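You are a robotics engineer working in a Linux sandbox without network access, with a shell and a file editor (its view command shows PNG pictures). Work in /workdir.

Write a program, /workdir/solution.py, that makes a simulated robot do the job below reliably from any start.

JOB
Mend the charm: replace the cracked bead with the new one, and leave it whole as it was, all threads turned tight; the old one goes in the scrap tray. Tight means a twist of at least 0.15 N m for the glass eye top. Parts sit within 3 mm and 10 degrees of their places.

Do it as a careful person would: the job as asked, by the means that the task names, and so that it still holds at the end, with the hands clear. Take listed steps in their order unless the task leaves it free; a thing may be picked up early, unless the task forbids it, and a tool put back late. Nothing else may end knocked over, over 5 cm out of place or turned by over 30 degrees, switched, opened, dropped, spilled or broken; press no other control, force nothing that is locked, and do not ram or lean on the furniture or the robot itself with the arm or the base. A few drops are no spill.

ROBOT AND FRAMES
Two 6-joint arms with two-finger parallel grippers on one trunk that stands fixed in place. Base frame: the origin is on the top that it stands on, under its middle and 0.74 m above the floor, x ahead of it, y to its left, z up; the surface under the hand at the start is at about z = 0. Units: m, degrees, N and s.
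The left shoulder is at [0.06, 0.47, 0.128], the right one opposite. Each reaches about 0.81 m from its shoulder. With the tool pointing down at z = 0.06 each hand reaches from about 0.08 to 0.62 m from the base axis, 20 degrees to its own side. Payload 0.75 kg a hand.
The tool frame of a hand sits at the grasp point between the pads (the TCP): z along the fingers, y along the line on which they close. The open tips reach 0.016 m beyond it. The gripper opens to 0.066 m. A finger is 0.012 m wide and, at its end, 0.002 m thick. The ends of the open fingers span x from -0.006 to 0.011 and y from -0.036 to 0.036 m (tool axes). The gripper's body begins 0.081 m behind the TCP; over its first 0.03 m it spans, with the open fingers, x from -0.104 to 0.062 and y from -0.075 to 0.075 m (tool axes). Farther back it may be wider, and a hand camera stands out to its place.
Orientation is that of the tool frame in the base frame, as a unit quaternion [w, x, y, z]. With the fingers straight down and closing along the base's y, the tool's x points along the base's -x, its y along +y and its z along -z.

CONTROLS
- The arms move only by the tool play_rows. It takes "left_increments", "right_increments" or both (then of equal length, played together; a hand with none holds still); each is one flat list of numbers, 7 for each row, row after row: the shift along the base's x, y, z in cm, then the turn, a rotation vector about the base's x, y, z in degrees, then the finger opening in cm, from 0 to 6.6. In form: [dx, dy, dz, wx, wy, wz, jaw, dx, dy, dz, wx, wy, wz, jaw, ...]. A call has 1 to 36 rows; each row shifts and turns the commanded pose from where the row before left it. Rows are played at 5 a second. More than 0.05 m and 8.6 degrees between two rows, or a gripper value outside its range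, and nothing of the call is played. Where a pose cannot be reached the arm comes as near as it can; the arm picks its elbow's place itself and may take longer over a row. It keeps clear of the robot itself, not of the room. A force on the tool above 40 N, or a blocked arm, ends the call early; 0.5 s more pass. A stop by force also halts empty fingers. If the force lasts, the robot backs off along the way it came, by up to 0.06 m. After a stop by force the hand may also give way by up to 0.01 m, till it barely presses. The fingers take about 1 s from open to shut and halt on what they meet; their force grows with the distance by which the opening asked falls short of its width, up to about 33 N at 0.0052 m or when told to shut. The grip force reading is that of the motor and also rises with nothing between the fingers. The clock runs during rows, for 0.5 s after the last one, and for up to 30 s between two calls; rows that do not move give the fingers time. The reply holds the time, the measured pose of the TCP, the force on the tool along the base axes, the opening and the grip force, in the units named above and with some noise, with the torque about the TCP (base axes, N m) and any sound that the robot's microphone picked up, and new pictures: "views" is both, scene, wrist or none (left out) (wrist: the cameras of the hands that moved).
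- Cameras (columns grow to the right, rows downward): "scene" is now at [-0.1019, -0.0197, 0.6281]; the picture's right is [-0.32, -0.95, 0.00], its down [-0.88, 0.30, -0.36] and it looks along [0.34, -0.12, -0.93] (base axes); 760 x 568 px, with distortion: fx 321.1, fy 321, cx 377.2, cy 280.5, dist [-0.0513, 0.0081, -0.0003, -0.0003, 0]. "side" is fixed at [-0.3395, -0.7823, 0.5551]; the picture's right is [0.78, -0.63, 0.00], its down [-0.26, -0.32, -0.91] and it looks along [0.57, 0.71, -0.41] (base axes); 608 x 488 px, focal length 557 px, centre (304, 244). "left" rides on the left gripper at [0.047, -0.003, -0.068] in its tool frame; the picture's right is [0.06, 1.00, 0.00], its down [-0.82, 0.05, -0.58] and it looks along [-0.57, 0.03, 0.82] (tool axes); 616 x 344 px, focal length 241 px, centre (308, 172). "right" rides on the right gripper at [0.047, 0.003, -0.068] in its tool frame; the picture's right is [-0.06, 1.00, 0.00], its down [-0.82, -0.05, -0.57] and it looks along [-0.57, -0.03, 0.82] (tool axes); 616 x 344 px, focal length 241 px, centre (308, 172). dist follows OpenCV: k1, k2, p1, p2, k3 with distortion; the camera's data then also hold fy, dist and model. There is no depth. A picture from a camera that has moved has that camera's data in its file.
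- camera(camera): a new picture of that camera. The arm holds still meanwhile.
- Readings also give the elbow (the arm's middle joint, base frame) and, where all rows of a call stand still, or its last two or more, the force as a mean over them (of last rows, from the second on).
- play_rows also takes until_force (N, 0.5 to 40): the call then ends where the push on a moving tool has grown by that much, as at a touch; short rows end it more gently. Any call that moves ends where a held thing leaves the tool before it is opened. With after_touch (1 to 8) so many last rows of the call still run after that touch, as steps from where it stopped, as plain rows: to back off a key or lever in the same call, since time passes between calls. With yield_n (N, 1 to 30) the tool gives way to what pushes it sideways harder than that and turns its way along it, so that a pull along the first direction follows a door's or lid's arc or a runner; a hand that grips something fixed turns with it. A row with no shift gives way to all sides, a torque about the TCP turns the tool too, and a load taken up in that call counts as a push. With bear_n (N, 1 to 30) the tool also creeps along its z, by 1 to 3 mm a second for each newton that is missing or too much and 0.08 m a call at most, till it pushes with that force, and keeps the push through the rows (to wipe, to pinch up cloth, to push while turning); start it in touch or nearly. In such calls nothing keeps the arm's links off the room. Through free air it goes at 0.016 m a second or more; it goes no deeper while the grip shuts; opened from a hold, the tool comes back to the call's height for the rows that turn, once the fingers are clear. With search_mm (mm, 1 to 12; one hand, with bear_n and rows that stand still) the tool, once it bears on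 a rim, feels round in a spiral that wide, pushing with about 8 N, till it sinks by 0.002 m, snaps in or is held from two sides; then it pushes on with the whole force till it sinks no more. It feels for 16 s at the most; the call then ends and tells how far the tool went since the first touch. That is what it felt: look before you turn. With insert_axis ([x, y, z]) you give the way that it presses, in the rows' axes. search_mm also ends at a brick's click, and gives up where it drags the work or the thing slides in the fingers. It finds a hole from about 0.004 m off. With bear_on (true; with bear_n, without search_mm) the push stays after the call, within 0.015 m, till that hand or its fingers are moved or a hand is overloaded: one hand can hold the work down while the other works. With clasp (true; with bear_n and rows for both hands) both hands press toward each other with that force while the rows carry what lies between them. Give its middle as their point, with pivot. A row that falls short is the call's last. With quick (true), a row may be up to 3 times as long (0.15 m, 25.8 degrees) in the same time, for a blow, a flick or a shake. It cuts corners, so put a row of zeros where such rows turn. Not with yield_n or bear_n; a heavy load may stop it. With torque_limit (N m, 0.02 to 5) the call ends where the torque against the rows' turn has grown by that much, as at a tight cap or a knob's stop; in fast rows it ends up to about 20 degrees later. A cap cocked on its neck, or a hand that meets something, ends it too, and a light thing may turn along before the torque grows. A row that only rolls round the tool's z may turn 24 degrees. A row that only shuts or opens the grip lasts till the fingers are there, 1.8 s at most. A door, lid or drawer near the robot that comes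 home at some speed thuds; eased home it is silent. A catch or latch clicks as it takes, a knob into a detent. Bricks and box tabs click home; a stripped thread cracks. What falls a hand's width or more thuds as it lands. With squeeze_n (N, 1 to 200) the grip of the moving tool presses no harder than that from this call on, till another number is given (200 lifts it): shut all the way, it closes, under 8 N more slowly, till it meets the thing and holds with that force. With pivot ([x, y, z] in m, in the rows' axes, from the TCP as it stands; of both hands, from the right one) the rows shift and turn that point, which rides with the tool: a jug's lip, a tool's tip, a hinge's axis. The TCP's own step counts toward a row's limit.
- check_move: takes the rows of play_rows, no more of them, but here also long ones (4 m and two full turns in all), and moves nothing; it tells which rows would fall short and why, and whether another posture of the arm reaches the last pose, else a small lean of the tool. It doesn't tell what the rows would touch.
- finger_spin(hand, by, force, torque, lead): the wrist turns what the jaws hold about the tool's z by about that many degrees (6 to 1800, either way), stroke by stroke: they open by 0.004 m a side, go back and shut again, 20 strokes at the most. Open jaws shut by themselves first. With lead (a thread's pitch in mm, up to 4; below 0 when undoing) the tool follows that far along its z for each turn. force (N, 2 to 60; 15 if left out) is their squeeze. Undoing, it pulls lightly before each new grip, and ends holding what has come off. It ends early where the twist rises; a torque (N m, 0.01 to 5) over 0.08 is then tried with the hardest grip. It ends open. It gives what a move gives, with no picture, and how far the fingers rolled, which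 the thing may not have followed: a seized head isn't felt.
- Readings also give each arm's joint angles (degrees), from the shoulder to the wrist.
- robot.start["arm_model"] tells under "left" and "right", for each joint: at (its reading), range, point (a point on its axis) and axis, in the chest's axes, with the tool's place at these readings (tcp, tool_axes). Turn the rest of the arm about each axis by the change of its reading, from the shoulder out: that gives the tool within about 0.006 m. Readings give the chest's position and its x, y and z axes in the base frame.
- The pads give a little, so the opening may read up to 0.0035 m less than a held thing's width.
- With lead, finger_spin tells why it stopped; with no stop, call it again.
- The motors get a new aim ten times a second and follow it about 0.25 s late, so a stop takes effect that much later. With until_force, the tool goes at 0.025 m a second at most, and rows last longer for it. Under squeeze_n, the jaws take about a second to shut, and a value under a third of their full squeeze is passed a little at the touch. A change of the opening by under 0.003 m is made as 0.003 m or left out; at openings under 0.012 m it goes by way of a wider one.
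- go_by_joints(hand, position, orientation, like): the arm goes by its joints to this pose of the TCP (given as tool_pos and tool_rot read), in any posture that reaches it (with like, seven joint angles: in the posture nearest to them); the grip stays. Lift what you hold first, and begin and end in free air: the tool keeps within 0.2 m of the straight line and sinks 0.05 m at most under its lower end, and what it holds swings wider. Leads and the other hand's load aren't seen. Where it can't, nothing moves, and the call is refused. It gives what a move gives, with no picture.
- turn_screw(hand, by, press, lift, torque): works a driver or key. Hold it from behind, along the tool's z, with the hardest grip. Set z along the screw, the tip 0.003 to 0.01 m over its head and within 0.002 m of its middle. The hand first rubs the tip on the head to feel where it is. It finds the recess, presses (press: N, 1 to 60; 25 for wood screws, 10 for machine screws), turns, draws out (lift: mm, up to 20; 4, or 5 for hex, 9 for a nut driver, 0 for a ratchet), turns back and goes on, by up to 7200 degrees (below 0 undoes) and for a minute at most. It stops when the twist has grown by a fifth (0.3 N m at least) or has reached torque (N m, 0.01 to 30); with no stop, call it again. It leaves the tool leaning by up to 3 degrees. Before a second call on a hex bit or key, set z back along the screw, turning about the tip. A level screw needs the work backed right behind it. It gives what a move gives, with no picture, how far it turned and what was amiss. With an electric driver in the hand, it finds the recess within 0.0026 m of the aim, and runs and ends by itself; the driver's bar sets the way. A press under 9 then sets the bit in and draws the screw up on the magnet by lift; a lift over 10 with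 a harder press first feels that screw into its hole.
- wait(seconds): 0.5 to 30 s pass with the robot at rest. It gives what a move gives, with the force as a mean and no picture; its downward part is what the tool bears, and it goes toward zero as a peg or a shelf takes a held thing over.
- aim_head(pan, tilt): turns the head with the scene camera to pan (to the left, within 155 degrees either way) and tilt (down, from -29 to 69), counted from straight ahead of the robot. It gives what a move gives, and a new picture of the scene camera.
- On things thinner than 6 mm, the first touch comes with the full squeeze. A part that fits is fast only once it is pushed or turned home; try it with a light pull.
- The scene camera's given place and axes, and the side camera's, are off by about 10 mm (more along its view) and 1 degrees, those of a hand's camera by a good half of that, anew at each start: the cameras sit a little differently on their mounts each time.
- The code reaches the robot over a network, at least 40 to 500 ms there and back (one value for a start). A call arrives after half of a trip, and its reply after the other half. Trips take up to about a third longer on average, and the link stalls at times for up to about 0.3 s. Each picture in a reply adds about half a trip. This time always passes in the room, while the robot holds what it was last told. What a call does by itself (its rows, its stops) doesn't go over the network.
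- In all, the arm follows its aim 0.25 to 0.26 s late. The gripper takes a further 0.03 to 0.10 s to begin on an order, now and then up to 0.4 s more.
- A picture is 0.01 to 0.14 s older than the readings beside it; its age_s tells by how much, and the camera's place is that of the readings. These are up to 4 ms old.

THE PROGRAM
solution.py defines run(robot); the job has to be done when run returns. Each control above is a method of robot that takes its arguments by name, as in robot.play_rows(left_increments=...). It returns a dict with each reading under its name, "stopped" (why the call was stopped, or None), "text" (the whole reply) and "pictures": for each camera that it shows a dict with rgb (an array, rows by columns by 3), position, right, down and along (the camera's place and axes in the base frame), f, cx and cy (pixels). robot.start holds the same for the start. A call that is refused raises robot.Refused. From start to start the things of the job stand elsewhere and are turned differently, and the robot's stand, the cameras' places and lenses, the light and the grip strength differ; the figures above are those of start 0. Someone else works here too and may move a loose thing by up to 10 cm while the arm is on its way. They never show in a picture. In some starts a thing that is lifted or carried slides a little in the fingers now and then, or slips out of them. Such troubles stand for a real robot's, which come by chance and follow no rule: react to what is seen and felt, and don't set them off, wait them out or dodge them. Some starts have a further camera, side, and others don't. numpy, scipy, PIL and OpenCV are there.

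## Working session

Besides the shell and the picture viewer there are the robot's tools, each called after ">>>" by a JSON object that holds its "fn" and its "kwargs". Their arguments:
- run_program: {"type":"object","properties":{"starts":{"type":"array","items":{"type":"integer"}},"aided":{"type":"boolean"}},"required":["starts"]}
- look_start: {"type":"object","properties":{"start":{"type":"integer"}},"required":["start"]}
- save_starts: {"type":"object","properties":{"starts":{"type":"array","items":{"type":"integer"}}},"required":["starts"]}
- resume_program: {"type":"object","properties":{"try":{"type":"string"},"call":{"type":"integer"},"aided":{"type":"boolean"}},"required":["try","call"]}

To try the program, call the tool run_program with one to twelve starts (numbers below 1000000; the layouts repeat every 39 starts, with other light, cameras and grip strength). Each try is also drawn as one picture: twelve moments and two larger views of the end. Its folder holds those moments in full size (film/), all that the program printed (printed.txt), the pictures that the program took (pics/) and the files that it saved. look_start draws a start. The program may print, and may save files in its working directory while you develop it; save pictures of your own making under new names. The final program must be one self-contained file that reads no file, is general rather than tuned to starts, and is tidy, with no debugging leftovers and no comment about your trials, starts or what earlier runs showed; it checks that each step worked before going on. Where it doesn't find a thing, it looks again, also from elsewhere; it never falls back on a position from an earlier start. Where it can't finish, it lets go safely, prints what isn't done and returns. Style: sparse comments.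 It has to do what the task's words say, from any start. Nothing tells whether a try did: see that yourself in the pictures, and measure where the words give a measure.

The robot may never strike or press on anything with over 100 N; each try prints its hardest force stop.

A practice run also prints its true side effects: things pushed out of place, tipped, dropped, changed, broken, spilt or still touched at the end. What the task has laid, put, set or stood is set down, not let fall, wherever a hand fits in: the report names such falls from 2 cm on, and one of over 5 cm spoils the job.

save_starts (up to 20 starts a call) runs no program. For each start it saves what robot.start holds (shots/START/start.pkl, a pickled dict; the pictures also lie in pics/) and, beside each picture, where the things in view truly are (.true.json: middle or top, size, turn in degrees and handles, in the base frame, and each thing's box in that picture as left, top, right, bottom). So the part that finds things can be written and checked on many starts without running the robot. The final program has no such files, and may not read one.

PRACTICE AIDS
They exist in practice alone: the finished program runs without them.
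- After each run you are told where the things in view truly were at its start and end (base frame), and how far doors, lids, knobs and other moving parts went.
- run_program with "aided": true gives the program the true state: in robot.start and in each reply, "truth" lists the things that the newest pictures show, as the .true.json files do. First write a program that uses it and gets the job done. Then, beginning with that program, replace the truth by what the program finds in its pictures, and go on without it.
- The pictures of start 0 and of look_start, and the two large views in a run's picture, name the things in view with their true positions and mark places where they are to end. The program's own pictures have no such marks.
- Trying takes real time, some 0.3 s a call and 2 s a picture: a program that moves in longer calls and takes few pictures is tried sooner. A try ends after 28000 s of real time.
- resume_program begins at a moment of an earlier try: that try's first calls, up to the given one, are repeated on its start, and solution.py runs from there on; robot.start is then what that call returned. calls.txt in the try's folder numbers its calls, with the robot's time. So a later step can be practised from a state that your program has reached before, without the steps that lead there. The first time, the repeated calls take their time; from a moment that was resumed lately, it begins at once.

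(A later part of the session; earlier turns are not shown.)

```bash
cd /workdir; cat dev/p2_vision.py
```

```text
# ---------------------------------------------------------------- shapes

def lathe(profile):
    """Points of a turned body; the profile is (height, radius) in mm."""
    ring = heading(np.arange(72) * 5 * DEG)
    return np.vstack([radius * ring + height * UP for height, radius in profile]) * MM


def ball(radius, height):
    angles = np.linspace(-1, 1, 19) * np.arcsin(height / 2 / radius)
    return lathe(zip(radius * np.sin(angles), radius * np.cos(angles)))


def drum(radius, height, bevel):
    half = height / 2
    return lathe([(-half, radius - bevel), (bevel - half, radius), (half - bevel, radius), (half, radius - bevel)])


def circle(radius, z=0.0):
    return heading(np.arange(12) * 30 * DEG) * radius + z * UP


def raised(pieces, height):
    return [(colour, points + height * UP) for colour, points in pieces]


# Convex pieces of a finger at y > 0, with the jaws shut.
TIP = np.array([[12.2, 8.24, 0], [9.4, 0, 15.8], [-1.0, 0, 15.8], [-9.9, 2.35, -10]]) * MM
FINGER = [np.array(piece) * MM for piece in (
    [[9.4, 0, 15.8], [-1, 0, 15.8], [12.2, 8.5, 0], [15, 19, -16], [14.5, 2.5, -16], [-12, 2.8, -16], [-10, 19, -16]],
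    [[15, 19, -16], [14.5, 2.5, -16], [-12, 2.8, -16], [22, 50, -40], [22, 5, -50], [-24, 5, -50], [-20, 50, -50]])]

BASE = [("foot", lathe([(0, 43), (2, 45), (14, 45), (18.5, 39)])),
        ("brass", lathe([(18.5, 15.8), (20.5, 15.8), (28, 9)])),
        ("violet", ball(17.1, 31) + 43.3 * MM * UP),
        ("brass", drum(11, 12, 2.2) + 65 * MM * UP)]
ROD_RADIUS, ROD_TOP = 2.5, 147
MOUTH = 13.3 * MM
# The spacer's wall has the table's shade, so its caps and its bore are looked for too.
SPACER_DETAILS = [(colour, lathe(profile) * [1, 1, side]) for side in (1, -1) for colour, profile in (
    ("bore", [(4.6, 3.1), (6.1, 0)]), ("white", [(3.6, 12), (6, 9.6)]))] + [("wall", drum(12, 12, 2.4) * [1, 1, 0.99])]


class Part:
    """A loose part. Its frame sits where it is gripped, z along its bore."""

    def __init__(self, name, pieces, seat, width, below, above, depth):
        self.name, self.pieces, self.colour = name, pieces, pieces[-1][0]
        self.seat, self.width, self.below, self.above = seat * MM, width * MM, below * MM, above * MM
        self.round, self.flat, self.pale = (self.colour == colour for colour in ("teal", "blue", "white"))
        self.details = SPACER_DETAILS if self.pale else pieces
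        self.grip = np.array([0 if self.flat else 3, 0, depth]) * MM
        self.gape = self.width + 0.018
        self.points = np.vstack([points[::3] for _, points in pieces])
        self.where, self.pose, self.last = "rod", None, None

    def standing(self, place, yaw=0.0):
        return Pose(np.r_[place[:2], self.below], turn_z(yaw))

    def resting(self, place):
        """The upright and the other poses in which it can have come to rest."""
        yaws = np.arange(0, 180, 20) * DEG
        upright = [self.standing(place, yaw) for yaw in (yaws if self.flat else [0])]
        lying = [Pose(np.r_[place[:2], self.width / 2], turn_z(yaw) @ turn([90 * DEG, 0, 0])) for yaw in yaws]
        return upright, [] if self.round else upright + lying

    def extent(self, R, direction):
        """How far the part, turned so, reaches from its middle along a direction."""
        return (np.einsum("...i,...ij->...j", direction, R) @ self.points.T).max(-1)


def make_parts():
    bead = [("teal", ball(16.05, 29))]
    spacer = [("white", drum(12, 12, 2.4))]
    carnelian = [("orange", lathe([(z, 12 - 3.5 * abs(z / 13) ** 2.6) for z in np.linspace(-13, 13, 9)]))]
    top = [("brass", lathe([(-37, 8.9), (-25, 8.9), (-20, 4.6)])),
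           ("blue", drum(22, 11.8, 2.7)[:, [0, 2, 1]])]
    return (Part("cracked bead", bead, 85.4, 32, 14.5, 14.5, 8), Part("new bead", bead, 85.4, 32, 14.5, 14.5, 8),
            Part("white spacer", spacer, 106, 24, 6, 6, 12.5), Part("carnelian bead", carnelian, 125, 24, 13, 13, 12),
            Part("glass eye top", top, 175, 44, 37, 22, 8))


# ---------------------------------------------------------------- pictures

class View:
    """A picture with the pose of its camera."""

    def __init__(self, picture, pose=None):
        axes = np.array([picture["right"], picture["down"], picture["along"]]).T
        self.pose = pose or Pose(picture["position"], axes)
        self.image = picture["rgb"].astype(np.float32)
        self.focal = np.array([picture["f"], picture.get("fy", picture["f"])])
        self.centre = np.array([picture["cx"], picture["cy"]]) - 0.5
        self.bulge = picture.get("dist", [0, 0])[:2]
        self.hidden = np.zeros(self.image.shape[:2], np.uint8)
        self._colours = None

    def project(self, points):
        local = (points - self.pose.p) @ self.pose.R
        flat = local[..., :2] / np.maximum(local[..., 2:], 0.005)
        r2 = np.minimum(np.sum(flat ** 2, -1, keepdims=True), 3)
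        return flat * (1 + self.bulge[0] * r2 + self.bulge[1] * r2 ** 2) * self.focal + self.centre

    def ray(self, pixels):
        seen = flat = (np.asarray(pixels, float) - self.centre) / self.focal
        for _ in range(8):
            r2 = np.sum(flat ** 2, -1, keepdims=True)
            flat = seen / (1 + self.bulge[0] * r2 + self.bulge[1] * r2 ** 2)
        return unit(np.concatenate([flat, np.ones_like(flat[..., :1])], -1) @ self.pose.R.T)

    def at_height(self, pixels, height):
        ray = self.ray(pixels)
        return self.pose.p + ray * ((height - self.pose.p[2]) / np.minimum(ray[..., 2:], -0.01))

    def paint(self, mask, points, value=1, rim=0):
        hull = np.round(cv2.convexHull(self.project(points).astype(np.float32)) * 8).astype(np.int32)
        cv2.fillConvexPoly(mask, hull, value, shift=3)
        if rim:
            cv2.polylines(mask, [hull], True, value, 2 * rim + 1, shift=3)

    def cover(self, points):
        self.paint(self.hidden, points, rim=3)

    def inside(self, pixels, border=3):
        return np.all((pixels >= border) & (pixels < np.array(self.hidden.shape[::-1]) - border - 1), -1)

    def sample(self, layer, pixels):
        pixels = np.asarray(pixels, np.float32)
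        return cv2.remap(layer, pixels[..., 0], pixels[..., 1], cv2.INTER_LINEAR, borderMode=cv2.BORDER_REPLICATE)

    @property
    def colours(self):
        if self._colours is None:
            self._colours = sort_colours(self.image)
        return self._colours

    def edges(self, pixels, normals, reach):
        """Distance along each normal to the clearest edge, and its contrast."""
        steps = np.arange(-reach - 1.5, reach + 1.51, 0.5)
        lines = pixels[:, None] + steps[:, None] * normals[:, None]
        along = normals[:, None, ::-1] * [-1, 1]
        shades = sum(self.sample(self.image, lines + k * along) for k in (-1, 0, 1)) / 3
        slope, steps = norm(shades[:, 2:] - shades[:, :-2]), steps[1:-1]
        best = (slope * np.exp(-0.5 * (steps / reach) ** 2))[:, 2:-2].argmax(1) + 2
        near = np.take_along_axis(slope, best[:, None] + np.arange(-2, 3), 1)
        weight = np.maximum(near - 0.4 * near[:, 2:3], 0) + 1e-6
        return steps[best] + weight @ np.arange(-1, 1.1, 0.5) / weight.sum(1), near[:, 2]

    def outline(self, points, spacing):
        """Points on a convex body's outline, with their outward normals in the picture."""
        pixels = self.project(points)
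        order = cv2.convexHull(pixels.astype(np.float32), returnPoints=False)[:, 0]
        after = np.roll(order, -1)
        sides = pixels[after] - pixels[order]
        ends = np.r_[0, np.cumsum(norm(sides))]
        marks = np.arange(0, ends[-1], max(min(spacing, ends[-1] / 24), ends[-1] / 300))
        k = np.searchsorted(ends, marks, "right") - 1
        share = ((marks - ends[k]) / norm(sides)[k])[:, None]
        normals = unit(sides[k])[:, ::-1] * [1, -1]
        return points[order[k]] * (1 - share) + points[after[k]] * share, normals

    def front_to_back(self, pieces, pose):
        level = pose.inverse()(self.pose.p)[2]
        gaps = [abs(np.clip(level, points[:, 2].min(), points[:, 2].max()) - level) for _, points in pieces]
        return [(pieces[i][0], pose(pieces[i][1])) for i in np.argsort(gaps, kind="stable")]

    def contour(self, pieces, pose):
        """The visible outline of a stack of convex pieces."""
        hidden, found = self.hidden.copy(), []
        for colour, points in self.front_to_back(pieces, pose):
            spots, normals = self.outline(points, 3)
            pixels = self.project(spots)
            seen = self.inside(pixels) & (colour != "unknown")
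            seen[seen] = hidden[tuple(np.round(pixels[seen]).astype(int).T[::-1])] == 0
            found.append(np.c_[spots, normals][seen])
            self.paint(hidden, points, rim=1)
        found = np.vstack(found)
        return found[:, :3], found[:, 3:]

    def regions(self, pieces, pose):
        """The visible area of each colour of the body, and the whole of it."""
        labels = np.zeros_like(self.hidden)
        names = sorted({colour for colour, _ in pieces})
        for colour, points in self.front_to_back(pieces, pose)[::-1]:
            self.paint(labels, points, names.index(colour) + 1)
        return {name: (labels == k + 1) & (self.hidden == 0) for k, name in enumerate(names)}, labels > 0

    def likeness(self, pieces, pose):
        """For each visible colour of the body, the share of its area that has that colour."""
        regions, _ = self.regions(pieces, pose)
        return {name: float(self.colours[name][area].mean()) for name, area in regions.items()
                if name in self.colours and area.sum() > 25}

    def evidence(self, part, pose):
        """How clearly the part stands out from what is round it, from 0 to 1."""
        regions, whole = self.regions(part.details, pose)
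        area = regions[part.colour]
        around = (cv2.dilate(whole.astype(np.uint8), np.ones((11, 11))) > whole) & (self.hidden == 0)
        if area.sum() < 25 or not around.any():
            return 0.0
        contrast = self.colours[part.colour][area].mean() - self.colours[part.colour][around].mean()
        if part.pale and regions["bore"].sum() > 5:
            light = self.image.max(2)
            return 0.5 * contrast + 0.5 * ramp(np.median(light[regions["bore"]]) / np.median(light[area]), 0.85, 0.6)
        return min(contrast * (2 if part.flat else 1), 1)

    def shift_onto(self, pieces, pose, reach):
        """Shifts the body across the picture to where its colours are."""
        regions, whole = self.regions(pieces, pose)
        if not whole.any():
            return pose
        x, y, w, h = cv2.boundingRect(cv2.dilate(whole.astype(np.uint8), np.ones((11, 11))))
        score = np.zeros((2 * reach + 1, 2 * reach + 1))
        for name, area in regions.items():
            if name in self.colours and area.sum() > 10:
                area = area.astype(np.float32)
                pattern = (area - cv2.dilate(area, np.ones((9, 9))) * ~whole) / np.sqrt(area.sum())
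                field = np.pad(self.colours[name], reach)[y:y + h + 2 * reach, x:x + w + 2 * reach]
                score += cv2.matchTemplate(field, pattern[y:y + h, x:x + w].astype(np.float32), cv2.TM_CCORR)
        score -= 0.02 * np.abs(score).max() * norm(np.moveaxis(np.indices(score.shape), 0, -1) / reach - 1) + 1e-9
        shift = np.array(np.unravel_index(score.argmax(), score.shape))[::-1] - reach
        middle = pose(np.mean([points.mean(0) for _, points in pieces], 0))
        depth = (middle - self.pose.p) @ self.pose.axis
        return pose.shifted(self.pose.R[:, :2] @ (shift / self.focal) * depth)

    def fit(self, pieces, pose, spread=(0.01, 0.01, 0.01, 0.1, 0.1, 1e-4), reaches=(6, 4, 3, 2, 2), prior=None):
        """Fits the body's outline to the picture's edges. Gives the pose and the share that fits.

        spread is how far the pose may be from prior: shifts along the base's axes, turns about its own."""
        prior, share = prior or pose, 0.0
        for reach in reaches:
            spots, normals = self.contour(pieces, pose)
            if len(spots) < 12:
                return pose, 0.0
            misses, contrast = self.edges(self.project(spots), normals, reach)
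            local = self.pose.inverse()(spots)
            pull = np.c_[normals, -np.sum(normals * local[:, :2], 1) / local[:, 2]]
            pull = pull * self.focal[0] / local[:, 2:] @ self.pose.R.T
            slope = np.c_[pull, np.cross(spots - pose.p, pull) @ pose.R]
            stiffness = 1 / np.square(spread)
            back = np.r_[prior.p - pose.p, turn_vector(pose.R.T @ prior.R)]
            step = np.zeros(6)
            for k in range(6):
                scale = 0.2 * reach * (2 if k < 2 else 1)
                weight = np.clip(contrast / 25, 0, 1) / (1 + ((misses - slope @ step) / scale) ** 2)
                step = np.linalg.solve(slope.T * weight @ slope + np.diag(stiffness),
                                       slope.T @ (weight * misses) + stiffness * back)
            pose = Pose(pose.p + step[:3], pose.R @ turn(step[3:]))
            share = np.mean((np.abs(misses - slope @ step) < 0.8) & (contrast > 8))
        return pose, share

    def best_fit(self, pieces, poses, reach, spread):
        """Fits the body from each of several poses and gives the best result."""
        fits = [self.fit(pieces, self.shift_onto(pieces, pose, reach) if reach else pose, spread) for pose in poses]
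        return max(fits, key=lambda fit: fit[1])

    def turns(self, place):
        """The likeliest poses of the top, whose disc shows at this place."""
        R = Rotation.random(3000, 1).as_matrix()
        ring = heading(np.arange(-45, 226, 22.5) * DEG)[:, [0, 2, 1]]
        marks = [("blue", ring * 0.0185, 1), ("blue", ring * 0.028, -1), ("blue", ring * 0.008, -0.3),
                 ("brass", np.outer([-0.027, -0.031, -0.035], UP), 0.6)]
        score = sum(weight * self.sample(self.colours[name], self.project(place + points @ np.swapaxes(R, 1, 2))).mean(1)
                    for name, points, weight in marks)
        return [Pose(place, R[k]) for k in np.argsort(-score)[:12]]

    def spots(self, part, height):
        """Where at this height there are patches like the part, the likeliest first."""
        layer, light, found, places = self.colours[part.colour], self.image.max(2), [], []
        for level in (0.2, 0.4, 0.6, 0.8):
            mask = cv2.morphologyEx((layer > level).astype(np.uint8), cv2.MORPH_CLOSE, np.ones((7, 7) if part.flat else (3, 3)))
            _, _, stats, middles = cv2.connectedComponentsWithStats(mask * (self.hidden == 0))
            spots = self.at_height(middles[1:], height)
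            radius = part.width / 2 * self.focal[0] / ((spots - self.pose.p) @ self.pose.axis)
            area = np.pi * radius ** 2 * (0.35 if part.flat else 1)
            odd = np.abs(np.log(stats[1:, 4] / area)) + np.abs(np.log(stats[1:, 2:4].max(1) / (2 * radius)))
            for k in np.flatnonzero(odd < 1.8):
                core, inner, outer = (middles[k + 1] + circle(far * radius[k])[None, :, :2] for far in (0.15, 0.55, 1.6))
                doubt = odd[k] + 2 * (self.sample(layer, outer).mean() - self.sample(layer, inner).mean())
                doubt -= self.sample(self.colours["table"], outer).mean()
                if part.pale:
                    doubt += 2 * ramp(self.sample(light, core).min() / (np.median(self.sample(light, inner)) + 1), 0.7, 0.9)
                found.append((doubt, spots[k]))
        for doubt, spot in sorted(found, key=lambda item: item[0]):
            if doubt < 0.3 and all(norm(spot - place) > part.width / 2 for place in places):
                places.append(spot)
                note("   spot", part.name, spot / MM, doubt)
        return places

    def bore(self, centre):
        """The direction from a teal bead's centre to the mouth of its bore, if that shows."""
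        inner = np.zeros_like(self.hidden)
        self.paint(inner, ball(15, 29.9) + centre)
        inner = (inner > 0) & (self.hidden == 0)
        if inner.sum() < 200:
            return None
        green = cv2.GaussianBlur(self.image[..., 1], (0, 0), 0.7)
        darkness = (0.6 * np.median(green[inner]) - green) * inner
        count, labels, stats, _ = cv2.connectedComponentsWithStats((darkness > 0).astype(np.uint8))
        if count < 2:
            return None
        hole = labels == 1 + np.argmax([darkness[labels == k].sum() for k in range(1, count)])
        if hole.sum() < 0.012 * inner.sum() or green[hole].min() > 0.42 * np.median(green[inner]):
            return None
        ray = self.ray(np.argwhere(hole).mean(0)[::-1])
        nearest = self.pose.p + ray * ((centre - self.pose.p) @ ray) - centre
        return unit(nearest - ray * np.sqrt(max(MOUTH ** 2 - nearest @ nearest, 0)))


def ramp(value, low, high):
    return np.clip((value - low) / (high - low), 0, 1).astype(np.float32)


def sort_colours(image):
    """Maps, from 0 to 1, of where each colour is. The pale ones are told by comparison with the table."""
    smooth = cv2.GaussianBlur(image, (0, 0), 0.8) / 255
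    hue, tint, light = np.moveaxis(cv2.cvtColor(smooth, cv2.COLOR_RGB2HSV), -1, 0)

    def band(middle, width, least):
        return ((np.abs((hue - middle + 180) % 360 - 180) < width) & (tint > least) & (light > 0.1)).astype(np.float32)

    beige = (band(45, 22, 0.07) > 0) & (tint < 0.42) & (light > 0.3)
    relative = smooth / np.median(smooth[beige] if beige.sum() > 500 else smooth.reshape(-1, 3), 0) + 0.02
    red, green, blue = np.moveaxis(relative, -1, 0)
    pale = ramp(red, 0.55, 0.7) * (tint < 0.3)
    return {"violet": band(285, 28, 0.28), "teal": band(170, 24, 0.25), "blue": band(230, 18, 0.45),
            "orange": band(14, 12, 0.58) * ramp(green / blue, 1.06, 1.16), "brass": band(40, 12, 0.55),
            "red": ramp(red / green, 1.4, 1.7),
            "foot": ramp(red, 0.7, 0.55) * (tint < 0.4) * (light > 0.12), "dark": ramp(red, 0.62, 0.45),
            "paper": ramp(blue / red, 1.03, 1.1) * pale, "white": ramp(blue / red, 1.02, 1.22) * pale,
            "wood": ramp((red - blue) + 0.5 * (red - 1), 0.05, 0.2) * ramp(green, 0.85, 0.95),
            "table": ((np.abs(red - blue) < 0.14) & (red > 0.65)).astype(np.float32)}


def fit_camera(camera, picture, opening):
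    """Corrects a hand camera's pose in the tool from the edges of the open fingertips."""
    corners = np.array([(TIP + [0, opening / 2, 0]) * [1, side, 1] for side in (-1, 1)])
    spots, ahead = [], []
    for corner, side in zip(corners, (-1, 1)):
        for k, count in enumerate((14, 8, 18)):
            line = np.linspace(corner[k], corner[k + 1], count + 4)[2:-2]
            spots.append(line)
            ahead.append(line + side * (corner[k + 1] - corner[k]) * 0.01)
    spots, ahead = np.vstack(spots), np.vstack(ahead)

    def moved(x):
        view.pose = Pose(camera.p + x[:3], turn(x[3:]) @ camera.R)
        pixels = view.project(spots)
        return pixels, unit(view.project(ahead) - pixels)[:, ::-1] * [-1, 1]

    view = View(picture)
    grey = cv2.GaussianBlur(view.image.max(2), (0, 0), 1.2)
    shifts = np.mgrid[-40:41, -40:41].reshape(2, -1).T[:, None]
    best = (-1, None)
    for nearer in np.arange(-20, 21, 2.5) * MM:
        pixels, normals = moved(np.r_[camera.axis * nearer, 0, 0, 0])
        outer, inner = (view.sample(grey, pixels + shifts + k * normals) for k in (2.5, -2.5))
        score = np.clip((outer - inner) / (outer + inner + 20), -0.3, 0.3).mean(1)
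        depth = view.pose.inverse()(spots)[:, 2].mean()
        if score.max() > best[0]:
            best = score.max(), view.pose.p - camera.p - camera.R[:, :2] @ (shifts[score.argmax(), 0] / view.focal) * depth
    x = np.r_[best[1], 0, 0, 0]
    for reach in (4, 2, 2):
        pixels, normals = moved(x)
        found = pixels + normals * view.edges(pixels, normals, reach)[0][:, None]

        def misfit(x):
            return np.r_[np.sum((moved(x)[0] - found) * normals, 1) / 0.3, x[:3] / 0.01, x[3:] / 0.003]

        x = least_squares(misfit, x, loss="cauchy", x_scale=0.003).x
    share = np.mean(np.abs(misfit(x)[:-6]) < 2.5)
    return view.pose, share
```

```bash
cd /workdir; sed -n 290,425p dev/p6_job.py
```

```text
            view.cover((view.tool @ arm.hold)(points))

    # ---- gripping and setting down

    def grasps(self, part, pose):
        """Tool axes that grip a part, and how unhandy the part then sits in the fingers."""
        if part.flat:
            lines = pose.R @ np.vstack([heading(np.array([0, 25, -25, 45, -45]) * DEG)[:, [0, 2, 1]], [0, 1, 0]]).T
            lines = lines.T[np.abs(lines[2]) < 0.6]
        elif part.round or abs(pose.axis[2]) > 0.9:
            lines = heading(YAWS[YAWS < np.pi])
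        else:
            lines = heading(yaw_of(pose.axis) + np.array([0, np.pi / 2]))
        lines = np.vstack([lines, -lines])
        down = unit(lines * lines[:, 2:] - UP)
        R = (np.stack([np.cross(lines, down), lines, down], -1)[:, None] @ turn_y(LEANS)).reshape(-1, 3, 3)
        skew = angle_between(-R[:, :, 2], pose.axis)
        across = np.abs(R[:, :, 1] @ pose.axis) + part.flat * np.abs(R[:, :, 1] @ pose.R[:, 1])
        if part is self.cracked:
            return R, tilt(-R[:, :, 2])
        return R, 4 * (skew if part.flat else np.minimum(skew, np.pi - skew)) + 3 * across

    def gripping(self, part, pose, R):
        """Where the TCP is to grip a part, with the fingertips clear of what it rests on."""
        p = pose.p - R @ part.grip
        floor = pose.p[2] - part.extent(pose.R, -UP)
        return p + np.maximum(floor + 0.002 + tip_depth(R, part.gape) - p[..., 2], 0)[..., None] * UP

    def choose_grasp(self, arm, part, pose, rise, skip):
        R, cost = self.grasps(part, pose)
        p = self.gripping(part, pose, R)
        cost = cost + self.rate(arm, p, R, rise, skip, part.gape)
        for tried in self.failed:
            cost += 3 * (norm(p - tried.p) < 0.015) * (np.abs(R[:, :, 1] @ tried.R[:, 1]) > 0.93)
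        best = cost.argmin()
        note("grasp", part.name, arm.side, cost[best], tilt(-R[best, :, 2]) / DEG)
        if not np.isfinite(cost[best]):
            raise Trouble(f"the {part.name} can't be gripped where it is")
        return R[best]

    def grip(self, arm, part, pose):
        arm.set_jaw(0.0)
        note("grip", part.name, arm.opening / MM, arm.force)
        line = arm.pose.R[:, 1]
        if abs(arm.opening + 0.002 - part.extent(pose.R, line) - part.extent(pose.R, -line)) > 0.005:
            self.failed.append(arm.pose)
            raise Trouble(f"the fingers have missed the {part.name}")
        arm.held, arm.hold, arm.taken = part, arm.pose.inverse() @ pose, arm.pose.R
        arm.hold.p[1] = 0
        if arm.hold.axis[2] > 0 and not part.flat:
            arm.hold = arm.hold @ Pose([0, 0, 0], turn_y(np.pi))
        part.where = "hand"

    def placings(self, arm, askew):
        """Tool axes for putting the held part somewhere, and their cost; askew allows it not to stand upright."""
        part, level = arm.held, downward(0.0)
        righting = turn_vector(align(level @ arm.hold.axis, UP))
        options = [(turn(righting) @ level, 0)]
        if askew:
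            for rest in np.array([15, 30, 45, 60] if part.round else [] if part.flat else [15]) * DEG:
                options.append((turn(righting * max(1 - rest / max(norm(righting), 1e-6), 0)) @ level, 1 + 3 * rest))
            options.append((arm.taken, 6))
        if part is self.cracked:
            options = [(downward(0.0, lean), abs(lean)) for lean in LEANS]
        return (np.vstack([turn_z(YAWS) @ R for R, _ in options]), np.repeat([cost for _, cost in options], len(YAWS)))

    def resting_at(self, arm, place, R):
        """Where the TCP is when the held part, or else a fingertip, touches down at a place."""
        middle = R @ arm.hold.p
        depth = np.maximum(arm.held.extent(R @ arm.hold.R, -UP) - middle[..., 2], tip_depth(R, arm.opening))
        return place - middle * [1, 1, 0] + depth[..., None] * UP

    def choose_placing(self, arm, place, rise, skip=(), askew=True):
        R, cost = self.placings(arm, askew)
        p = self.resting_at(arm, place, R)
        cost = cost + self.rate(arm, p, R, rise, skip, arm.opening + 0.012)
        return Pose(p[cost.argmin()], R[cost.argmin()]), cost.min()

    def set_down(self, arm, height, where):
        """Lowers the held part till it rests, with the TCP at about this height, and lets go."""
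        part = arm.held
        reached = arm.lower(height - 0.012, height + 0.004, 1.5 * MM, 4)
        note("set down", part.name, reached, (arm.pose.p[2] - height) / MM, arm.force)
        if arm.pose.p[2] > height + 0.007:
            self.failed.append(arm.pose)
            raise Trouble(f"something is in the way of the {part.name}")
        arm.bear(0)
        part.where, part.pose, arm.held = where, arm.pose @ arm.hold, None
        arm.set_jaw(arm.opening + (0.008 if where == "tray" else 0.018))

    def free_places(self, arm, taker):
        """Bare places on the table, the handiest first."""
        self.update_room()
        places = grid(np.arange(-0.15, 0.4, 0.015), np.arange(-0.42, 0.43, 0.015))
        gap = self.room.gap(places + 0.01 * UP, ("table",))
        far = np.maximum(arm.distance(places), taker.distance(places))
        cost = (norm(places - self.charm.p) + 5 * np.maximum(0.07 - gap, 0) + 4 * np.maximum(far - 0.5, 0)
                + 2 * np.maximum(0.25 - arm.distance(places), 0) + 0.2 * ~self.table.bare(places, 0.04))
        if taker is arm:
            cost += 2 * np.maximum(0.12 - np.abs(places[:, 1]), 0)
        for tried in self.failed:
            cost += norm((places - tried.p)[:, :2]) < 0.05
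        usable = (gap > 0.035) & (far < 0.6) & self.table.bare(places, 0.022)
        return places[usable][np.argsort(cost[usable])]

    def park(self, arm):
        """Stands the held part on the table, where the arm that needs it next can take it."""
        part, options = arm.held, []
        for rank, place in enumerate(self.free_places(arm, self.nearest(self.destination(part)))[:150:5]):
            goal, cost = self.choose_placing(arm, place, 0.05)
            options.append((cost + 0.02 * rank, goal, place))
            if cost < 0.4:
                break
        cost, goal, place = min(options, key=lambda option: option[0], default=(np.inf, None, None))
        note("park", part.name, arm.side, goal and goal.p / MM, goal and tilt(-goal.axis) / DEG, cost)
        if not np.isfinite(cost):
            raise Trouble(f"there is no free place for the {part.name}")
        self.go(arm, goal.shifted(0.04 * UP))
        self.see_held(arm, arm.look())
        goal, cost = self.choose_placing(arm, place, 0.04)
        if not np.isfinite(cost):
            raise Trouble(f"the {part.name} has turned in the fingers")
        if norm(turn_vector(goal.R.T @ arm.pose.R)) > 2 * DEG:
            self.go(arm, goal.shifted(0.04 * UP))
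        self.set_down(arm, goal.p[2], "table")
        part.pose.p[2] = part.extent(part.pose.R, -UP)
        arm.withdraw(-0.05 * arm.pose.axis)
        if not self.see(arm.look(), part):
            part.pose, part.last = None, place

    def scrap(self, arm):
        """Lays the cracked bead in the tray."""
        self.go(arm, self.viewpoint(arm, self.tray.p, (-35, 0, 130)) or self.over_tray(arm).shifted(0.09 * UP))
        for _ in range(3):
            before, view = self.tray.p, arm.look()
            self.see_held(arm, view)
```

```bash
cd /workdir; cat dev/p3_room.py dev/p4_calib.py dev/p5_scene.py; cat dev/d_note.py dev/d_run.py dev/mk.sh dev/looks.py dev/t_common.py dev/st.py
```

```text
# ---------------------------------------------------------------- the room

def post(place, radius, height):
    ring = heading(np.arange(8) * 45 * DEG) * radius * 1.06 + place * [1, 1, 0]
    return np.vstack([ring, ring + height * UP])


def block(length, width, height):
    return np.array([[x * length / 2, y * width / 2, z * height] for x in (-1, 1) for y in (-1, 1) for z in (0, 1)])


TRAY = block(0.12, 0.10, 0.026)
BOARD = block(0.19, 0.124, 0.012)
LEAFLET = np.array([[x * 0.21, y, z] for x in (-1, 1) for y, z in ((-0.0965, 0), (0, 0.265), (0.0965, 0))])

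# Balls (x, y, z, radius) that fill a finger, and the rest of the hand.
FINGER_BALLS = np.array([[4, 2, 11, 5], [3, 5, 0, 9], [2, 12, -20, 15], [0, 22, -50, 25]]) * MM
HAND_BALLS = np.array([[x, y, -109, 29] for x in (-22, 32) for y in (-50, 0, 50)]
                      + [[-78, 0, -107, 28], [52, 0, -76, 22], [0, 0, -150, 45], [0, 0, -200, 45]]) * MM


class Room:
    """The things to keep clear of, and ways between them."""

    def __init__(self, arms):
        self.solids = {"table": np.array([[0.0, 0.0, 1.0, 0.0]])}
        origin = np.zeros(3)
        self.put("mast foot", post(origin, 0.052, 0.09))
        self.put("mast", np.vstack([post(origin, 0.03, 0) + end for end in ([0, 0, 0.07], [-0.17, 0, 0.62])]))
        for arm in arms:
            self.put(arm.side + " plate", post(arm.shoulder, 0.105, 0.02))
            self.put(arm.side + " tail", block(0.14, 0.11, 0.08) + arm.shoulder * [1, 1, 0] - [0.14, 0, 0])
            self.put(arm.side + " shoulder", post(arm.shoulder, 0.075, 0.16))

    def put(self, name, points):
        self.solids[name] = np.unique(ConvexHull(points).equations.round(6), axis=0)

    def remove(self, name):
        self.solids.pop(name, None)

    def gap(self, points, skip=()):
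        return np.min([(points @ planes[:, :3].T + planes[:, 3]).max(-1)
                       for name, planes in self.solids.items() if name not in skip], 0)

    def clearance(self, arm, q, skip=(), opening=None, load=True):
        """The least distance of hand, forearm and load from the room, for each posture."""
        finger = FINGER_BALLS + [0, (opening or max(arm.opening, 0.01)) / 2, 0, 0]
        balls = [HAND_BALLS, finger, finger * [1, -1, 1, 1]]
        if arm.held and load:
            balls += [np.r_[arm.hold(z * UP), arm.held.width / 2][None] for z in (0, 0.012 - arm.held.below)]
        balls = np.vstack(balls)
        elbow, wrist, tcp, R = arm.links(np.atleast_2d(q))
        hand = self.gap(tcp[:, None] + balls[:, :3] @ np.swapaxes(R, 1, 2), skip) - balls[:, 3]
        forearm = self.gap(np.linspace(wrist, elbow, 5)[1:4], (arm.side + " shoulder", *skip)) - 0.04
        return np.minimum(hand.min(1), forearm.min(0))

    def route(self, arm, goal, margin):
        """Postures to pass on the way to the goal with this much room to spare, or None."""
        nodes = [arm.q, goal]
        for q in nodes[:2]:
            pose = arm.forward(q)
            bearing, distance = arm.bearing(pose.p), arm.distance(pose.p)
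            ways = UP, -pose.axis, UP - 0.4 * heading(bearing)
            nodes += [arm.solve(pose.p + way * far, pose.R) for way in ways for far in (0.03, 0.07, 0.14)]
            for radius, height in [(distance - 0.06, 0.2), (distance - 0.06, 0.28), (0.3, 0.2), (0.25, 0.33), (0.4, 0.33)]:
                place = arm.shoulder * [1, 1, 0] + max(radius, 0.22) * heading(bearing) + height * UP
                nodes.append(np.r_[arm.solve(place, downward(bearing))[:5], q[5]])
        nodes = np.array(nodes)
        gaps = self.clearance(arm, nodes)
        gaps[:2] -= 0.002 if margin > 0.01 else 0.005
        usable = (gaps > min(margin, *gaps[:2])) & (arm.slack(nodes) > 0)
        usable[:2] = True
        nodes = nodes[usable]
        costs = norm((nodes[:, None] - nodes) * [0.5, 0.5, 0.3, 0.2, 0.2, 0.02]) + 0.05
        checked = set()
        while True:
            lengths, before = dijkstra(costs, indices=0, return_predecessors=True)
            if not np.isfinite(lengths[1]):
                return None
            path = [1]
            while path[0]:
                path.insert(0, before[path[0]])
            legs = [leg for leg in zip(path, path[1:]) if leg not in checked]
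            if not legs:
                return nodes[path[1:]]
            for a, b in legs:
                checked.add((a, b))
                way = np.linspace(nodes[a], nodes[b], 40)
                tcp = arm.links(way)[2]
                ends = [gaps[k] + 0.1 * norm(tcp - tcp[-k]) for k in (0, 1) if k in (a, b)]
                if np.any(self.clearance(arm, way) < np.min([np.full(40, margin), *ends], 0)):
                    costs[a, b] = 0

    def travel(self, arm, goal):
        routes = (self.route(arm, arm.solve(goal.p, goal.R), margin) for margin in (0.02, 0.012, 0.005))
        route = next((route for route in routes if route is not None), None)
        if route is None:
            raise Trouble("there is no free way")
        for q in route:
            if not arm.sweep(q):
                raise Trouble("the arm was stopped on its way")
            arm.get_in_step()


# ---------------------------------------------------------------- calibration

def stack(parts):
    """The pieces of the charm with these parts on its rod."""
    pieces, height = list(BASE), 0.071
    for part in parts:
        pieces += raised(part.pieces, part.seat)
        height = part.seat + part.above
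    if height < ROD_TOP * MM:
        pieces.append(("brass", lathe([(height / MM, ROD_RADIUS), (ROD_TOP, ROD_RADIUS)])))
    else:
        pieces[-1] = ("unknown", ball(24.5, 48) + (parts[-1].seat + 2 * MM) * UP)
    return pieces


def fit_joints(arm, mount, sights, guess, doubt):
    """Finds joint offsets and the camera's tilt that make all sights show one upright charm."""
    tips, middle = np.array([0.004, 0, 0.01]), 0.09 * UP
    reads = np.array([read for read, _ in sights])
    points = np.array([seen(middle) for _, seen in sights])
    axes = np.array([seen.axis for _, seen in sights])

    def camera(x):
        return Pose(tips, turn(x[6:9])) @ Pose(-tips) @ mount

    def misfit(x):
        _, _, p, R = arm.links(reads + x[:6])
        places = p + np.einsum("kij,kj->ki", R, camera(x)(points)) - np.r_[x[9:], 0] - middle
        leans = R @ camera(x).R @ axes[..., None]
        return np.r_[places.ravel() / (0.8 * MM), leans[:, :2].ravel() / (0.4 * DEG),
                     x[:6] / (2 * DEG), x[6:9] / (0.6 * DEG), (x[9:] - guess[:2]) / doubt]

    x = least_squares(misfit, np.r_[arm.offset, np.zeros(3), guess[:2]], loss="soft_l1", x_scale=0.01).x
    arm.offset, arm.camera = x[:6], camera(x)
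    return np.r_[x[9:], 0], np.abs(misfit(x)[:5 * len(sights)]).max()


def calibrate(arm, shots, pieces, guess, doubt):
    """Calibrates an arm from pictures of the charm. Gives the charm's place, or None."""
    brightest = dict(shots[0][0], rgb=np.max([picture["rgb"] for picture, _, _ in shots], 0))
    mount, share = fit_camera(arm.camera, brightest, shots[0][2])
    if share < 0.6:
        mount = arm.camera
    arm.camera, place = mount, guess
    for reach in (40, 6):
        sights = []
        for picture, read, opening in shots:
            view = arm.view(picture, read + arm.offset, opening)
            pose, share = view.fit(pieces, view.shift_onto(pieces, Pose(place), reach), reaches=(8, 6, 4, 3, 2, 2))
            if share > 0.55:
                sights.append((read, view.pose.inverse() @ pose))
        if len(sights) < 3:
            return None
        place, worst = fit_joints(arm, mount, sights, guess, doubt)
        note("joints", arm.offset / DEG, place / MM, worst)
    return place if worst < 8 else None


# ---------------------------------------------------------------- the view from the head

def grid(xs, ys, z=0.0):
    return np.array([[x, y, z] for x in xs for y in ys])


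def rim(length, width, z, count=7):
    """Points round a rectangle."""
    steps = np.linspace(-0.45, 0.45, count)
    return np.vstack([grid(steps * length, [-width / 2, width / 2], z), grid([-length / 2, length / 2], steps * width, z)])


class Overview(View):
    """A picture of the whole table."""

    def search(self, pattern, places, yaws, step, least=1.0, near=None):
        """The pose on the table at which the pattern (layer, points, weight) fits best, and its score.

        least is the share of the points that should be in sight; near is a place to prefer."""
        poses = np.array([[*place[:2], yaw] for place in places for yaw in yaws])
        yaw_step = np.ptp(yaws) / len(yaws)
        around = np.mgrid[-1:2, -1:2, -1:2].reshape(3, -1).T * [step, step, yaw_step]
        for level in range(5):
            scores = 0 if near is None else -2 * norm((poses - near)[:, :2])
            axes = np.swapaxes(turn_z(poses[:, 2]), 1, 2)
            for name, points, weight in pattern:
                pixels = self.project(points @ axes + poses[:, None] * [1, 1, 0])
                layer = cv2.GaussianBlur(self.colours[name], (0, 0), max(150 * step / 2 ** level, 0.7))
                column, row = np.moveaxis(np.clip(pixels + 0.5, 0, np.array(layer.shape[::-1]) - 1).astype(int), -1, 0)
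                seen = self.inside(pixels) & (self.hidden[row, column] == 0)
                scores = scores + weight * np.sum(layer[row, column] * seen, 1) / np.maximum(seen.sum(1), least * len(points))
            best = poses[np.argsort(-scores)[:30]]
            poses = np.unique((best[:, None] + around / 2 ** (level + 1)).reshape(-1, 3).round(6), axis=0)
        return Pose(best[0] * [1, 1, 0], turn_z(best[0, 2])), scores.max()

    def work_area(self, step):
        return grid(np.arange(-0.2, 0.42, step), np.arange(-0.42, 0.43, step))

    def leaflet(self):
        def face(points):
            up = points[:, 1] / 0.282 + 0.5
            return np.c_[points[:, 0], 0.0965 * (up - 1), 0.265 * up]

        middle = face(grid(np.linspace(-0.17, 0.17, 5), [-0.1, -0.02, 0.06]))
        self.colours["print"] = cv2.dilate(np.maximum(self.colours["violet"], self.colours["teal"]), np.ones((41, 41)))
        pattern = [("paper", face(rim(0.404, 0.266, 0)), 1), ("paper", face(rim(0.44, 0.302, 0)), -1),
                   ("paper", middle, 0.5), ("print", middle, 0.6),
                   ("dark", face(circle(0.03) + [0.15, -0.08, 0]), 0.3)]
        places = grid(np.arange(-0.6, 0.62, 0.03), np.arange(-0.45, 0.46, 0.03))
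        return self.search(pattern, places[norm(places) > 0.25], np.arange(-180, 180, 12) * DEG, 0.03, 0.7)

    def slab(self, colour, corners, near=None):
        length, width, height = np.ptp(corners, axis=0)
        pattern = [(colour, rim(length - 0.012, width - 0.012, height), 1),
                   (colour, rim(length + 0.02, width + 0.02, height), -1)]
        return self.search(pattern, self.work_area(0.02), np.arange(0, 180, 15) * DEG, 0.02, 0.4, near)

    def charm(self, parts):
        pattern = [("dark", circle(0.035, 0.017), 1), ("dark", circle(0.056, 0.008), -0.7)]
        for colour, height in [("violet", 0.043)] + [(part.colour, part.seat) for part in parts]:
            if colour != "white":
                self.colours[colour + " near"] = cv2.dilate(self.colours[colour], np.ones((9, 9)))
                pattern.append((colour + " near", height * UP[None], 0.4))
        places = self.work_area(0.01)
        in_sight = self.sample(self.hidden, self.project(places)[None])[0] == 0
        pose, score = self.search(pattern, places[in_sight], [0.0], 0.01)
        return pose, score / sum(weight for _, _, weight in pattern if weight > 0)

    def bare(self, places, radius):
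        """Whether the table is plain and empty round each place."""
        smooth = cv2.GaussianBlur(self.image, (0, 0), 1.1)
        plain = np.abs(smooth - cv2.GaussianBlur(smooth, (0, 0), 4)).max(2) < 0.04 * smooth.max(2)
        room = cv2.distanceTransform((plain * self.colours["table"]).astype(np.uint8), cv2.DIST_L2, 5)
        pixels = self.project(places)
        needed = radius * self.focal[0] / ((places - self.pose.p) @ self.pose.axis)
        return self.inside(pixels) & (self.sample(room, pixels[None])[0] > needed)


import pickle, time
np.set_printoptions(suppress=True, linewidth=200, precision=1)
def note(*a):
    with open('log.txt', 'a') as f:
        print(*[('%.2f' % x) if isinstance(x, (float, np.floating)) else x for x in a], file=f)

def truth(r, n):
    t = r.get('truth') or []; t = t['things'] if isinstance(t, dict) else t
    f = [x for x in t if x['name'] == n and 'centre' in x]
    return f[0] if f else None

def tr(r, n):
    t = truth(r, n)
    return (t['centre'], t['yaw'], t['tilt']) if t else None

def draw(view, items, name, k=2):
    im = cv2.resize(view.image.astype(np.uint8), None, fx=k, fy=k, interpolation=cv2.INTER_CUBIC)
    for pieces, pose in items:
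        spots, _ = view.contour(pieces, pose)
        for a in view.project(spots):
            cv2.circle(im, tuple(np.round(((a + 0.5) * k - 0.5) * 8).astype(int)), 6, (0, 255, 0), -1, shift=3)
    cv2.imwrite(name, im[..., ::-1])

def rel(r, n):
    a, b = truth(r, n), truth(r, 'charm foot')
    if not a or not b: return ''
    return 'TRUE rel %s tilt %.1f yaw %.0f | foot z %.1f tilt %.1f yaw %.0f' % ((np.array(a['centre']) - b['centre']) / MM + [0, 0, 73.5], a['tilt'], a['yaw'], b['centre'][2] / MM - 73.5, b['tilt'], b['yaw'])

class Counted:
    def __init__(self, robot, n=0):
        self.__dict__.update(r=robot, n=n, clock=0, last=robot.start)
    def __getattr__(self, k):
        v = getattr(self.r, k)
        if not callable(v) or k == 'Refused': return v
        def f(**a):
            out = v(**a)
            self.n += 1; self.last = out; self.clock = out.get('clock', self.clock)
            extra = [l for l in out['text'].split('\n') if 'sound' in l.lower() or 'hear' in l.lower()]
            if out['stopped'] or extra: note('   !! call', self.n, k, out['stopped'], extra)
            return out
        return f
    def __reduce__(self):
        return (int, (self.n,))

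LOOKS = []
_look = Arm.look
def look(self):
    v = _look(self)
    LOOKS.append(dict(n=getattr(self.robot, 'n', 0), side=self.side, q=self.q, cam=(self.camera.p, self.camera.R), opening=self.opening, truth=self.reply.get('truth'), held=self.held and self.held.name,
                      pic=dict(self.reply['pictures'][self.side], rgb=cv2.imencode('.png', self.reply['pictures'][self.side]['rgb'])[1])))
    pickle.dump(LOOKS[-1], open('looks.pkl', 'ab'))
    return v
Arm.look = look


import os, traceback, json
def run(robot):
    import sys, types
    sys.modules[Job.__module__] = types.SimpleNamespace(**globals()); sys.modules[Job.__module__].__name__ = Job.__module__
    conf = json.load(open('/workdir/dev/conf.json'))
    if conf.get('state'):
        job = pickle.load(open(conf['state'], 'rb'))
        robot = job.robot = Counted(robot, job.robot)
        for a in job.arms: a.robot = robot
    else:
        robot = Counted(robot)
        job = Job(robot)
        job.start()
    troubles = 0
    for step in range(conf.get('steps', 80)):
        if job.checked: break
        note('== call', robot.n, 'clock', robot.clock, [(p.name[:4], p.where) for p in job.parts if p.where != 'rod'])
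        try: pickle.dump(job, open('state_%d.pkl' % robot.n, 'wb'))
        except Exception as e: print('no pickle', e)
        try:
            job.advance()
        except Trouble as e:
            print('T', robot.n, e); note('TROUBLE', e, 'at call', robot.n)
            troubles += 1
            if troubles > conf.get('troubles', 0): break
            try: job.back_off()
            except Trouble as e: print('TROUBLE in back_off', e)
        except Exception as e:
            note(traceback.format_exc()); print('CRASH', repr(e)[:200]); break
    print('END checked', job.checked, 'troubles', troubles, 'clock', robot.clock, 'calls', robot.n)
#!/bin/bash
/workdir/dev/build.sh p1_arm.py p2_vision.py p3_room.py p4_calib.py p5_scene.py p6_job.py d_note.py ${1:-d_run.py}
import sys,pickle; sys.path.insert(0,'/workdir')
import solution as S
from solution import *
def looks(run):
    out=[]
    with open(f'/workdir/runs/{run}/looks.pkl','rb') as f:
        while True:
            try: out.append(pickle.load(f))
            except EOFError: return out
def mkview(run,L):
    class F: pass
    r=F(); r.start=pickle.load(open('/workdir/shots/%d/start.pkl'%(int(run.split('start')[1])%39 if int(run.split('start')[1])>39 else int(run.split('start')[1])),'rb'))
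    arm=Arm(r,L['side']); arm.camera=Pose(*L['cam'])
    pic=dict(L['pic'],rgb=cv2.imdecode(L['pic']['rgb'],1))
    return arm,arm.view(pic,L['q'],L['opening'])
def sheet(ims,cols,name='/tmp/m.png'):
    ims=list(ims); 
    while len(ims)%cols: ims.append(ims[0]*0)
    cv2.imwrite(name,np.vstack([np.hstack(ims[i:i+cols]) for i in range(0,len(ims),cols)])[...,::-1])
if __name__=='__main__':
    ims=[]
    for a in sys.argv[2:]:
        run,rng=a.split(':'); lo,hi=map(int,(rng+'-'+rng).split('-')[:2])
        for L in looks(run):
            if lo<=L['n']<=hi:
                im=cv2.imdecode(L['pic']['rgb'],1); cv2.putText(im,f"{run[4:]} {L['n']} {L['side']}",(5,15),0,0.5,(255,0,0),1); ims.append(im)
    sheet(ims,int(sys.argv[1])); print(len(ims))
from looks import *
import re,functools
@functools.lru_cache(None)
def offset(run,side=None):
    log=open(f'/workdir/runs/{run}/log.txt').read()
    m=re.search(r'  charm \d+ \[\s*(\S+)\s+(\S+)\s+(\S+)\s*\]',log)
    L=[L for L in looks(run) if truthof(L,'charm foot')][0]
    return np.r_[np.array([float(m.group(1)),float(m.group(2))])*MM-truthof(L,'charm foot')['centre'][:2],0.001]
def truthof(L,n):
    t=L['truth'] or []; t=t['things'] if isinstance(t,dict) else t
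    f=[x for x in t if x['name']==n and 'centre' in x]
    return f[0] if f else None
import sys,pickle,types; sys.path.insert(0,'/workdir')
import solution as S
from solution import *
class U(pickle.Unpickler):
    def find_class(self,m,n):
        return getattr(S,n) if m in('<run_path>','__main__') else super().find_class(m,n)
def state(f): return U(open(f,'rb')).load()
S.note=print
```

```bash
cd /workdir; sed -n 420,450p dev/p6_job.py; for s in 1 17; do echo "== $s"; tail -n 40 runs/018_start$s/log.txt | cut -c1-220; done
```

```text
    def scrap(self, arm):
        """Lays the cracked bead in the tray."""
        self.go(arm, self.viewpoint(arm, self.tray.p, (-35, 0, 130)) or self.over_tray(arm).shifted(0.09 * UP))
        for _ in range(3):
            before, view = self.tray.p, arm.look()
            self.see_held(arm, view)
            if not self.see_tray(view, before):
                self.tray = None
                break
            goal = self.over_tray(arm)
            self.go(arm, goal.shifted(0.06 * UP))
            if norm(self.tray.p - before) < 0.015:
                self.set_down(arm, goal.p[2], "tray")
                arm.withdraw(0.07 * UP)
                self.cracked.last = self.tray.p
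                if not (self.see(arm.look(), self.cracked) and self.in_tray(self.cracked.pose.p)):
                    self.cracked.where, self.cracked.pose = "table", None
                return
        raise Trouble("the tray is not where it was")

    def over_tray(self, arm):
        goal, cost = self.choose_placing(arm, self.tray.p + TRAY_FLOOR * UP, 0.07, ("tray",))
        if not np.isfinite(cost):
            raise Trouble("the tray is out of reach")
        return goal

    def in_tray(self, place):
        return np.all(np.abs(self.tray.inverse()(place)[:2]) < TRAY.max(0)[:2] - 0.005)

    def find_bore(self, arm, bead):
        """Looks at a bead from several sides till its bore shows."""
== 1
  see new bead 3 1.40 [ -44.4 -118.4   13.1] [ 0. -0.  1.] 0.45 ([-0.037, -0.117, 0.015], 105.0, 0)
== call 277 clock 434.70 [('crac', 'tray'), ('new ', 'table'), ('whit', 'table'), ('carn', 'table'), ('glas', 'table')]
  see new bead 3 1.43 [ -45.1 -118.    12. ] [ 0. -0.  1.] 0.45 ([-0.037, -0.117, 0.015], 105.0, 0)
  see new bead 3 1.44 [ -44.  -117.8   12.8] [ 0. -0.  1.] 0.45 ([-0.037, -0.117, 0.015], 105.0, 0)
bore 0 0 (array([-0.,  0.,  1.]), np.float64(0.9102225292747367))
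grasp new bead right 1.09 0.00
  see new bead 3 1.41 [ -44.3 -117.9   12.2] [0. 0. 1.] 0.00 ([-0.037, -0.117, 0.015], 105.0, 0)
  see new bead 3 1.37 [ -44.4 -117.9   14.2] [0. 0. 1.] 0.00 ([-0.037, -0.117, 0.015], 105.0, 0)
grip new bead 30.40 [-1.   2.8  0.6]
  held new bead [2.2 0.1 9.2] [-7.6 -6.9] 1.00 30.40
== call 291 clock 453.70 [('crac', 'tray'), ('new ', 'hand'), ('whit', 'table'), ('carn', 'table'), ('glas', 'table')]
  held new bead [ 2.1 -0.1  9.2] [-1.  23.3] 1.00 30.40
  charm 0 [119.8 -49.    2.1] [-0.   0.2] 0.85
Traceback (most recent call last):
  File "solution.py", line 1790, in run
    job.advance()
    ~~~~~~~~~~~^^
  File "solution.py", line 1677, in advance
    self.thread(arm) if self.can_thread(arm) else self.park(arm)
    ~~~~~~~~~~~^^^^^
  File "solution.py", line 1515, in thread
    arm.arrive(goal(over + 0.006).shifted(aside))
    ~~~~~~~~~~^^^^^^^^^^^^^^^^^^^^^^^^^^^^^^^^^^^
  File "solution.py", line 266, in arrive
    self.follow([before, before, (before + q) / 2, q])
    ~~~~~~~~~~~^^^^^^^^^^^^^^^^^^^^^^^^^^^^^^^^^^^^^^^
  File "solution.py", line 230, in follow
    done = self.play(np.array(commands), **options)
  File "solution.py", line 190, in play
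    self.take(self.robot.play_rows(**self.rows(part), **options))
              ~~~~~~~~~~~~~~~~~~~~^^^^^^^^^^^^^^^^^^^^^^^^^^^^^^
  File "solution.py", line 1750, in f
    out = v(**a)
Refused: row 1 steps farther than a row can; nothing moved

== 17
  miss [ 3.4 -0.3  1.3] TRUE rel [ -4.   -1.  166.5] tilt 1.0 yaw 54 | foot z 0.5 tilt 0.0 yaw -97
  held new bead [ 2.7 -0.2  4.4] [-5.5 -1.9] 0.90 29.40
  charm 0 [ 84.3 173.    1.1] [-0.2 -0.2] 0.85
  miss [3.8 0.2 0.6] TRUE rel [ -4.   -2.  167.5] tilt 1.0 yaw 54 | foot z 0.5 tilt 0.0 yaw -97
   lower [-4.7  0.   0.3] [ 0.2 -0.5  0.4]
   lower [-4.7 -0.2  0.7] [ 0.9 -0.2  4.7]
   lower [-4.7 -0.7  2.1] [-0.9 -0.8  4.9]
   lower [-4.6 -1.1  2.7] [ 1.2 -0.2  5.4]
   lower [-4.4 -1.8  3.4] [ 0.4 -0.9  5.4]
lowered [-4.5 -4.2 -4.1] [ 0.8 -1.1  8.3]
  held new bead [ 2.5 -0.2  1. ] [-19.    0.2] 0.88 27.70
  charm 0 [ 84.1 173.1   0.9] [-0.1 -0.2] 0.86
  miss [ 3.8  2.7 -1.5] TRUE rel [ -2.   -2.  169.5] tilt 11.0 yaw 47 | foot z 0.5 tilt 0.0 yaw -97
Traceback (most recent call last):
  File "solution.py", line 1790, in run
    job.advance()
    ~~~~~~~~~~~^^
  File "solution.py", line 1677, in advance
    self.thread(arm) if self.can_thread(arm) else self.park(arm)
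    ~~~~~~~~~~~^^^^^
  File "solution.py", line 1515, in thread
    arm.arrive(goal(over + 0.006).shifted(aside))
    ~~~~~~~~~~^^^^^^^^^^^^^^^^^^^^^^^^^^^^^^^^^^^
  File "solution.py", line 266, in arrive
    self.follow([before, before, (before + q) / 2, q])
    ~~~~~~~~~~~^^^^^^^^^^^^^^^^^^^^^^^^^^^^^^^^^^^^^^^
  File "solution.py", line 230, in follow
    done = self.play(np.array(commands), **options)
  File "solution.py", line 190, in play
    self.take(self.robot.play_rows(**self.rows(part), **options))
              ~~~~~~~~~~~~~~~~~~~~^^^^^^^^^^^^^^^^^^^^^^^^^^^^^^
  File "solution.py", line 1750, in f
    out = v(**a)
Refused: row 1 steps farther than a row can; nothing moved
```

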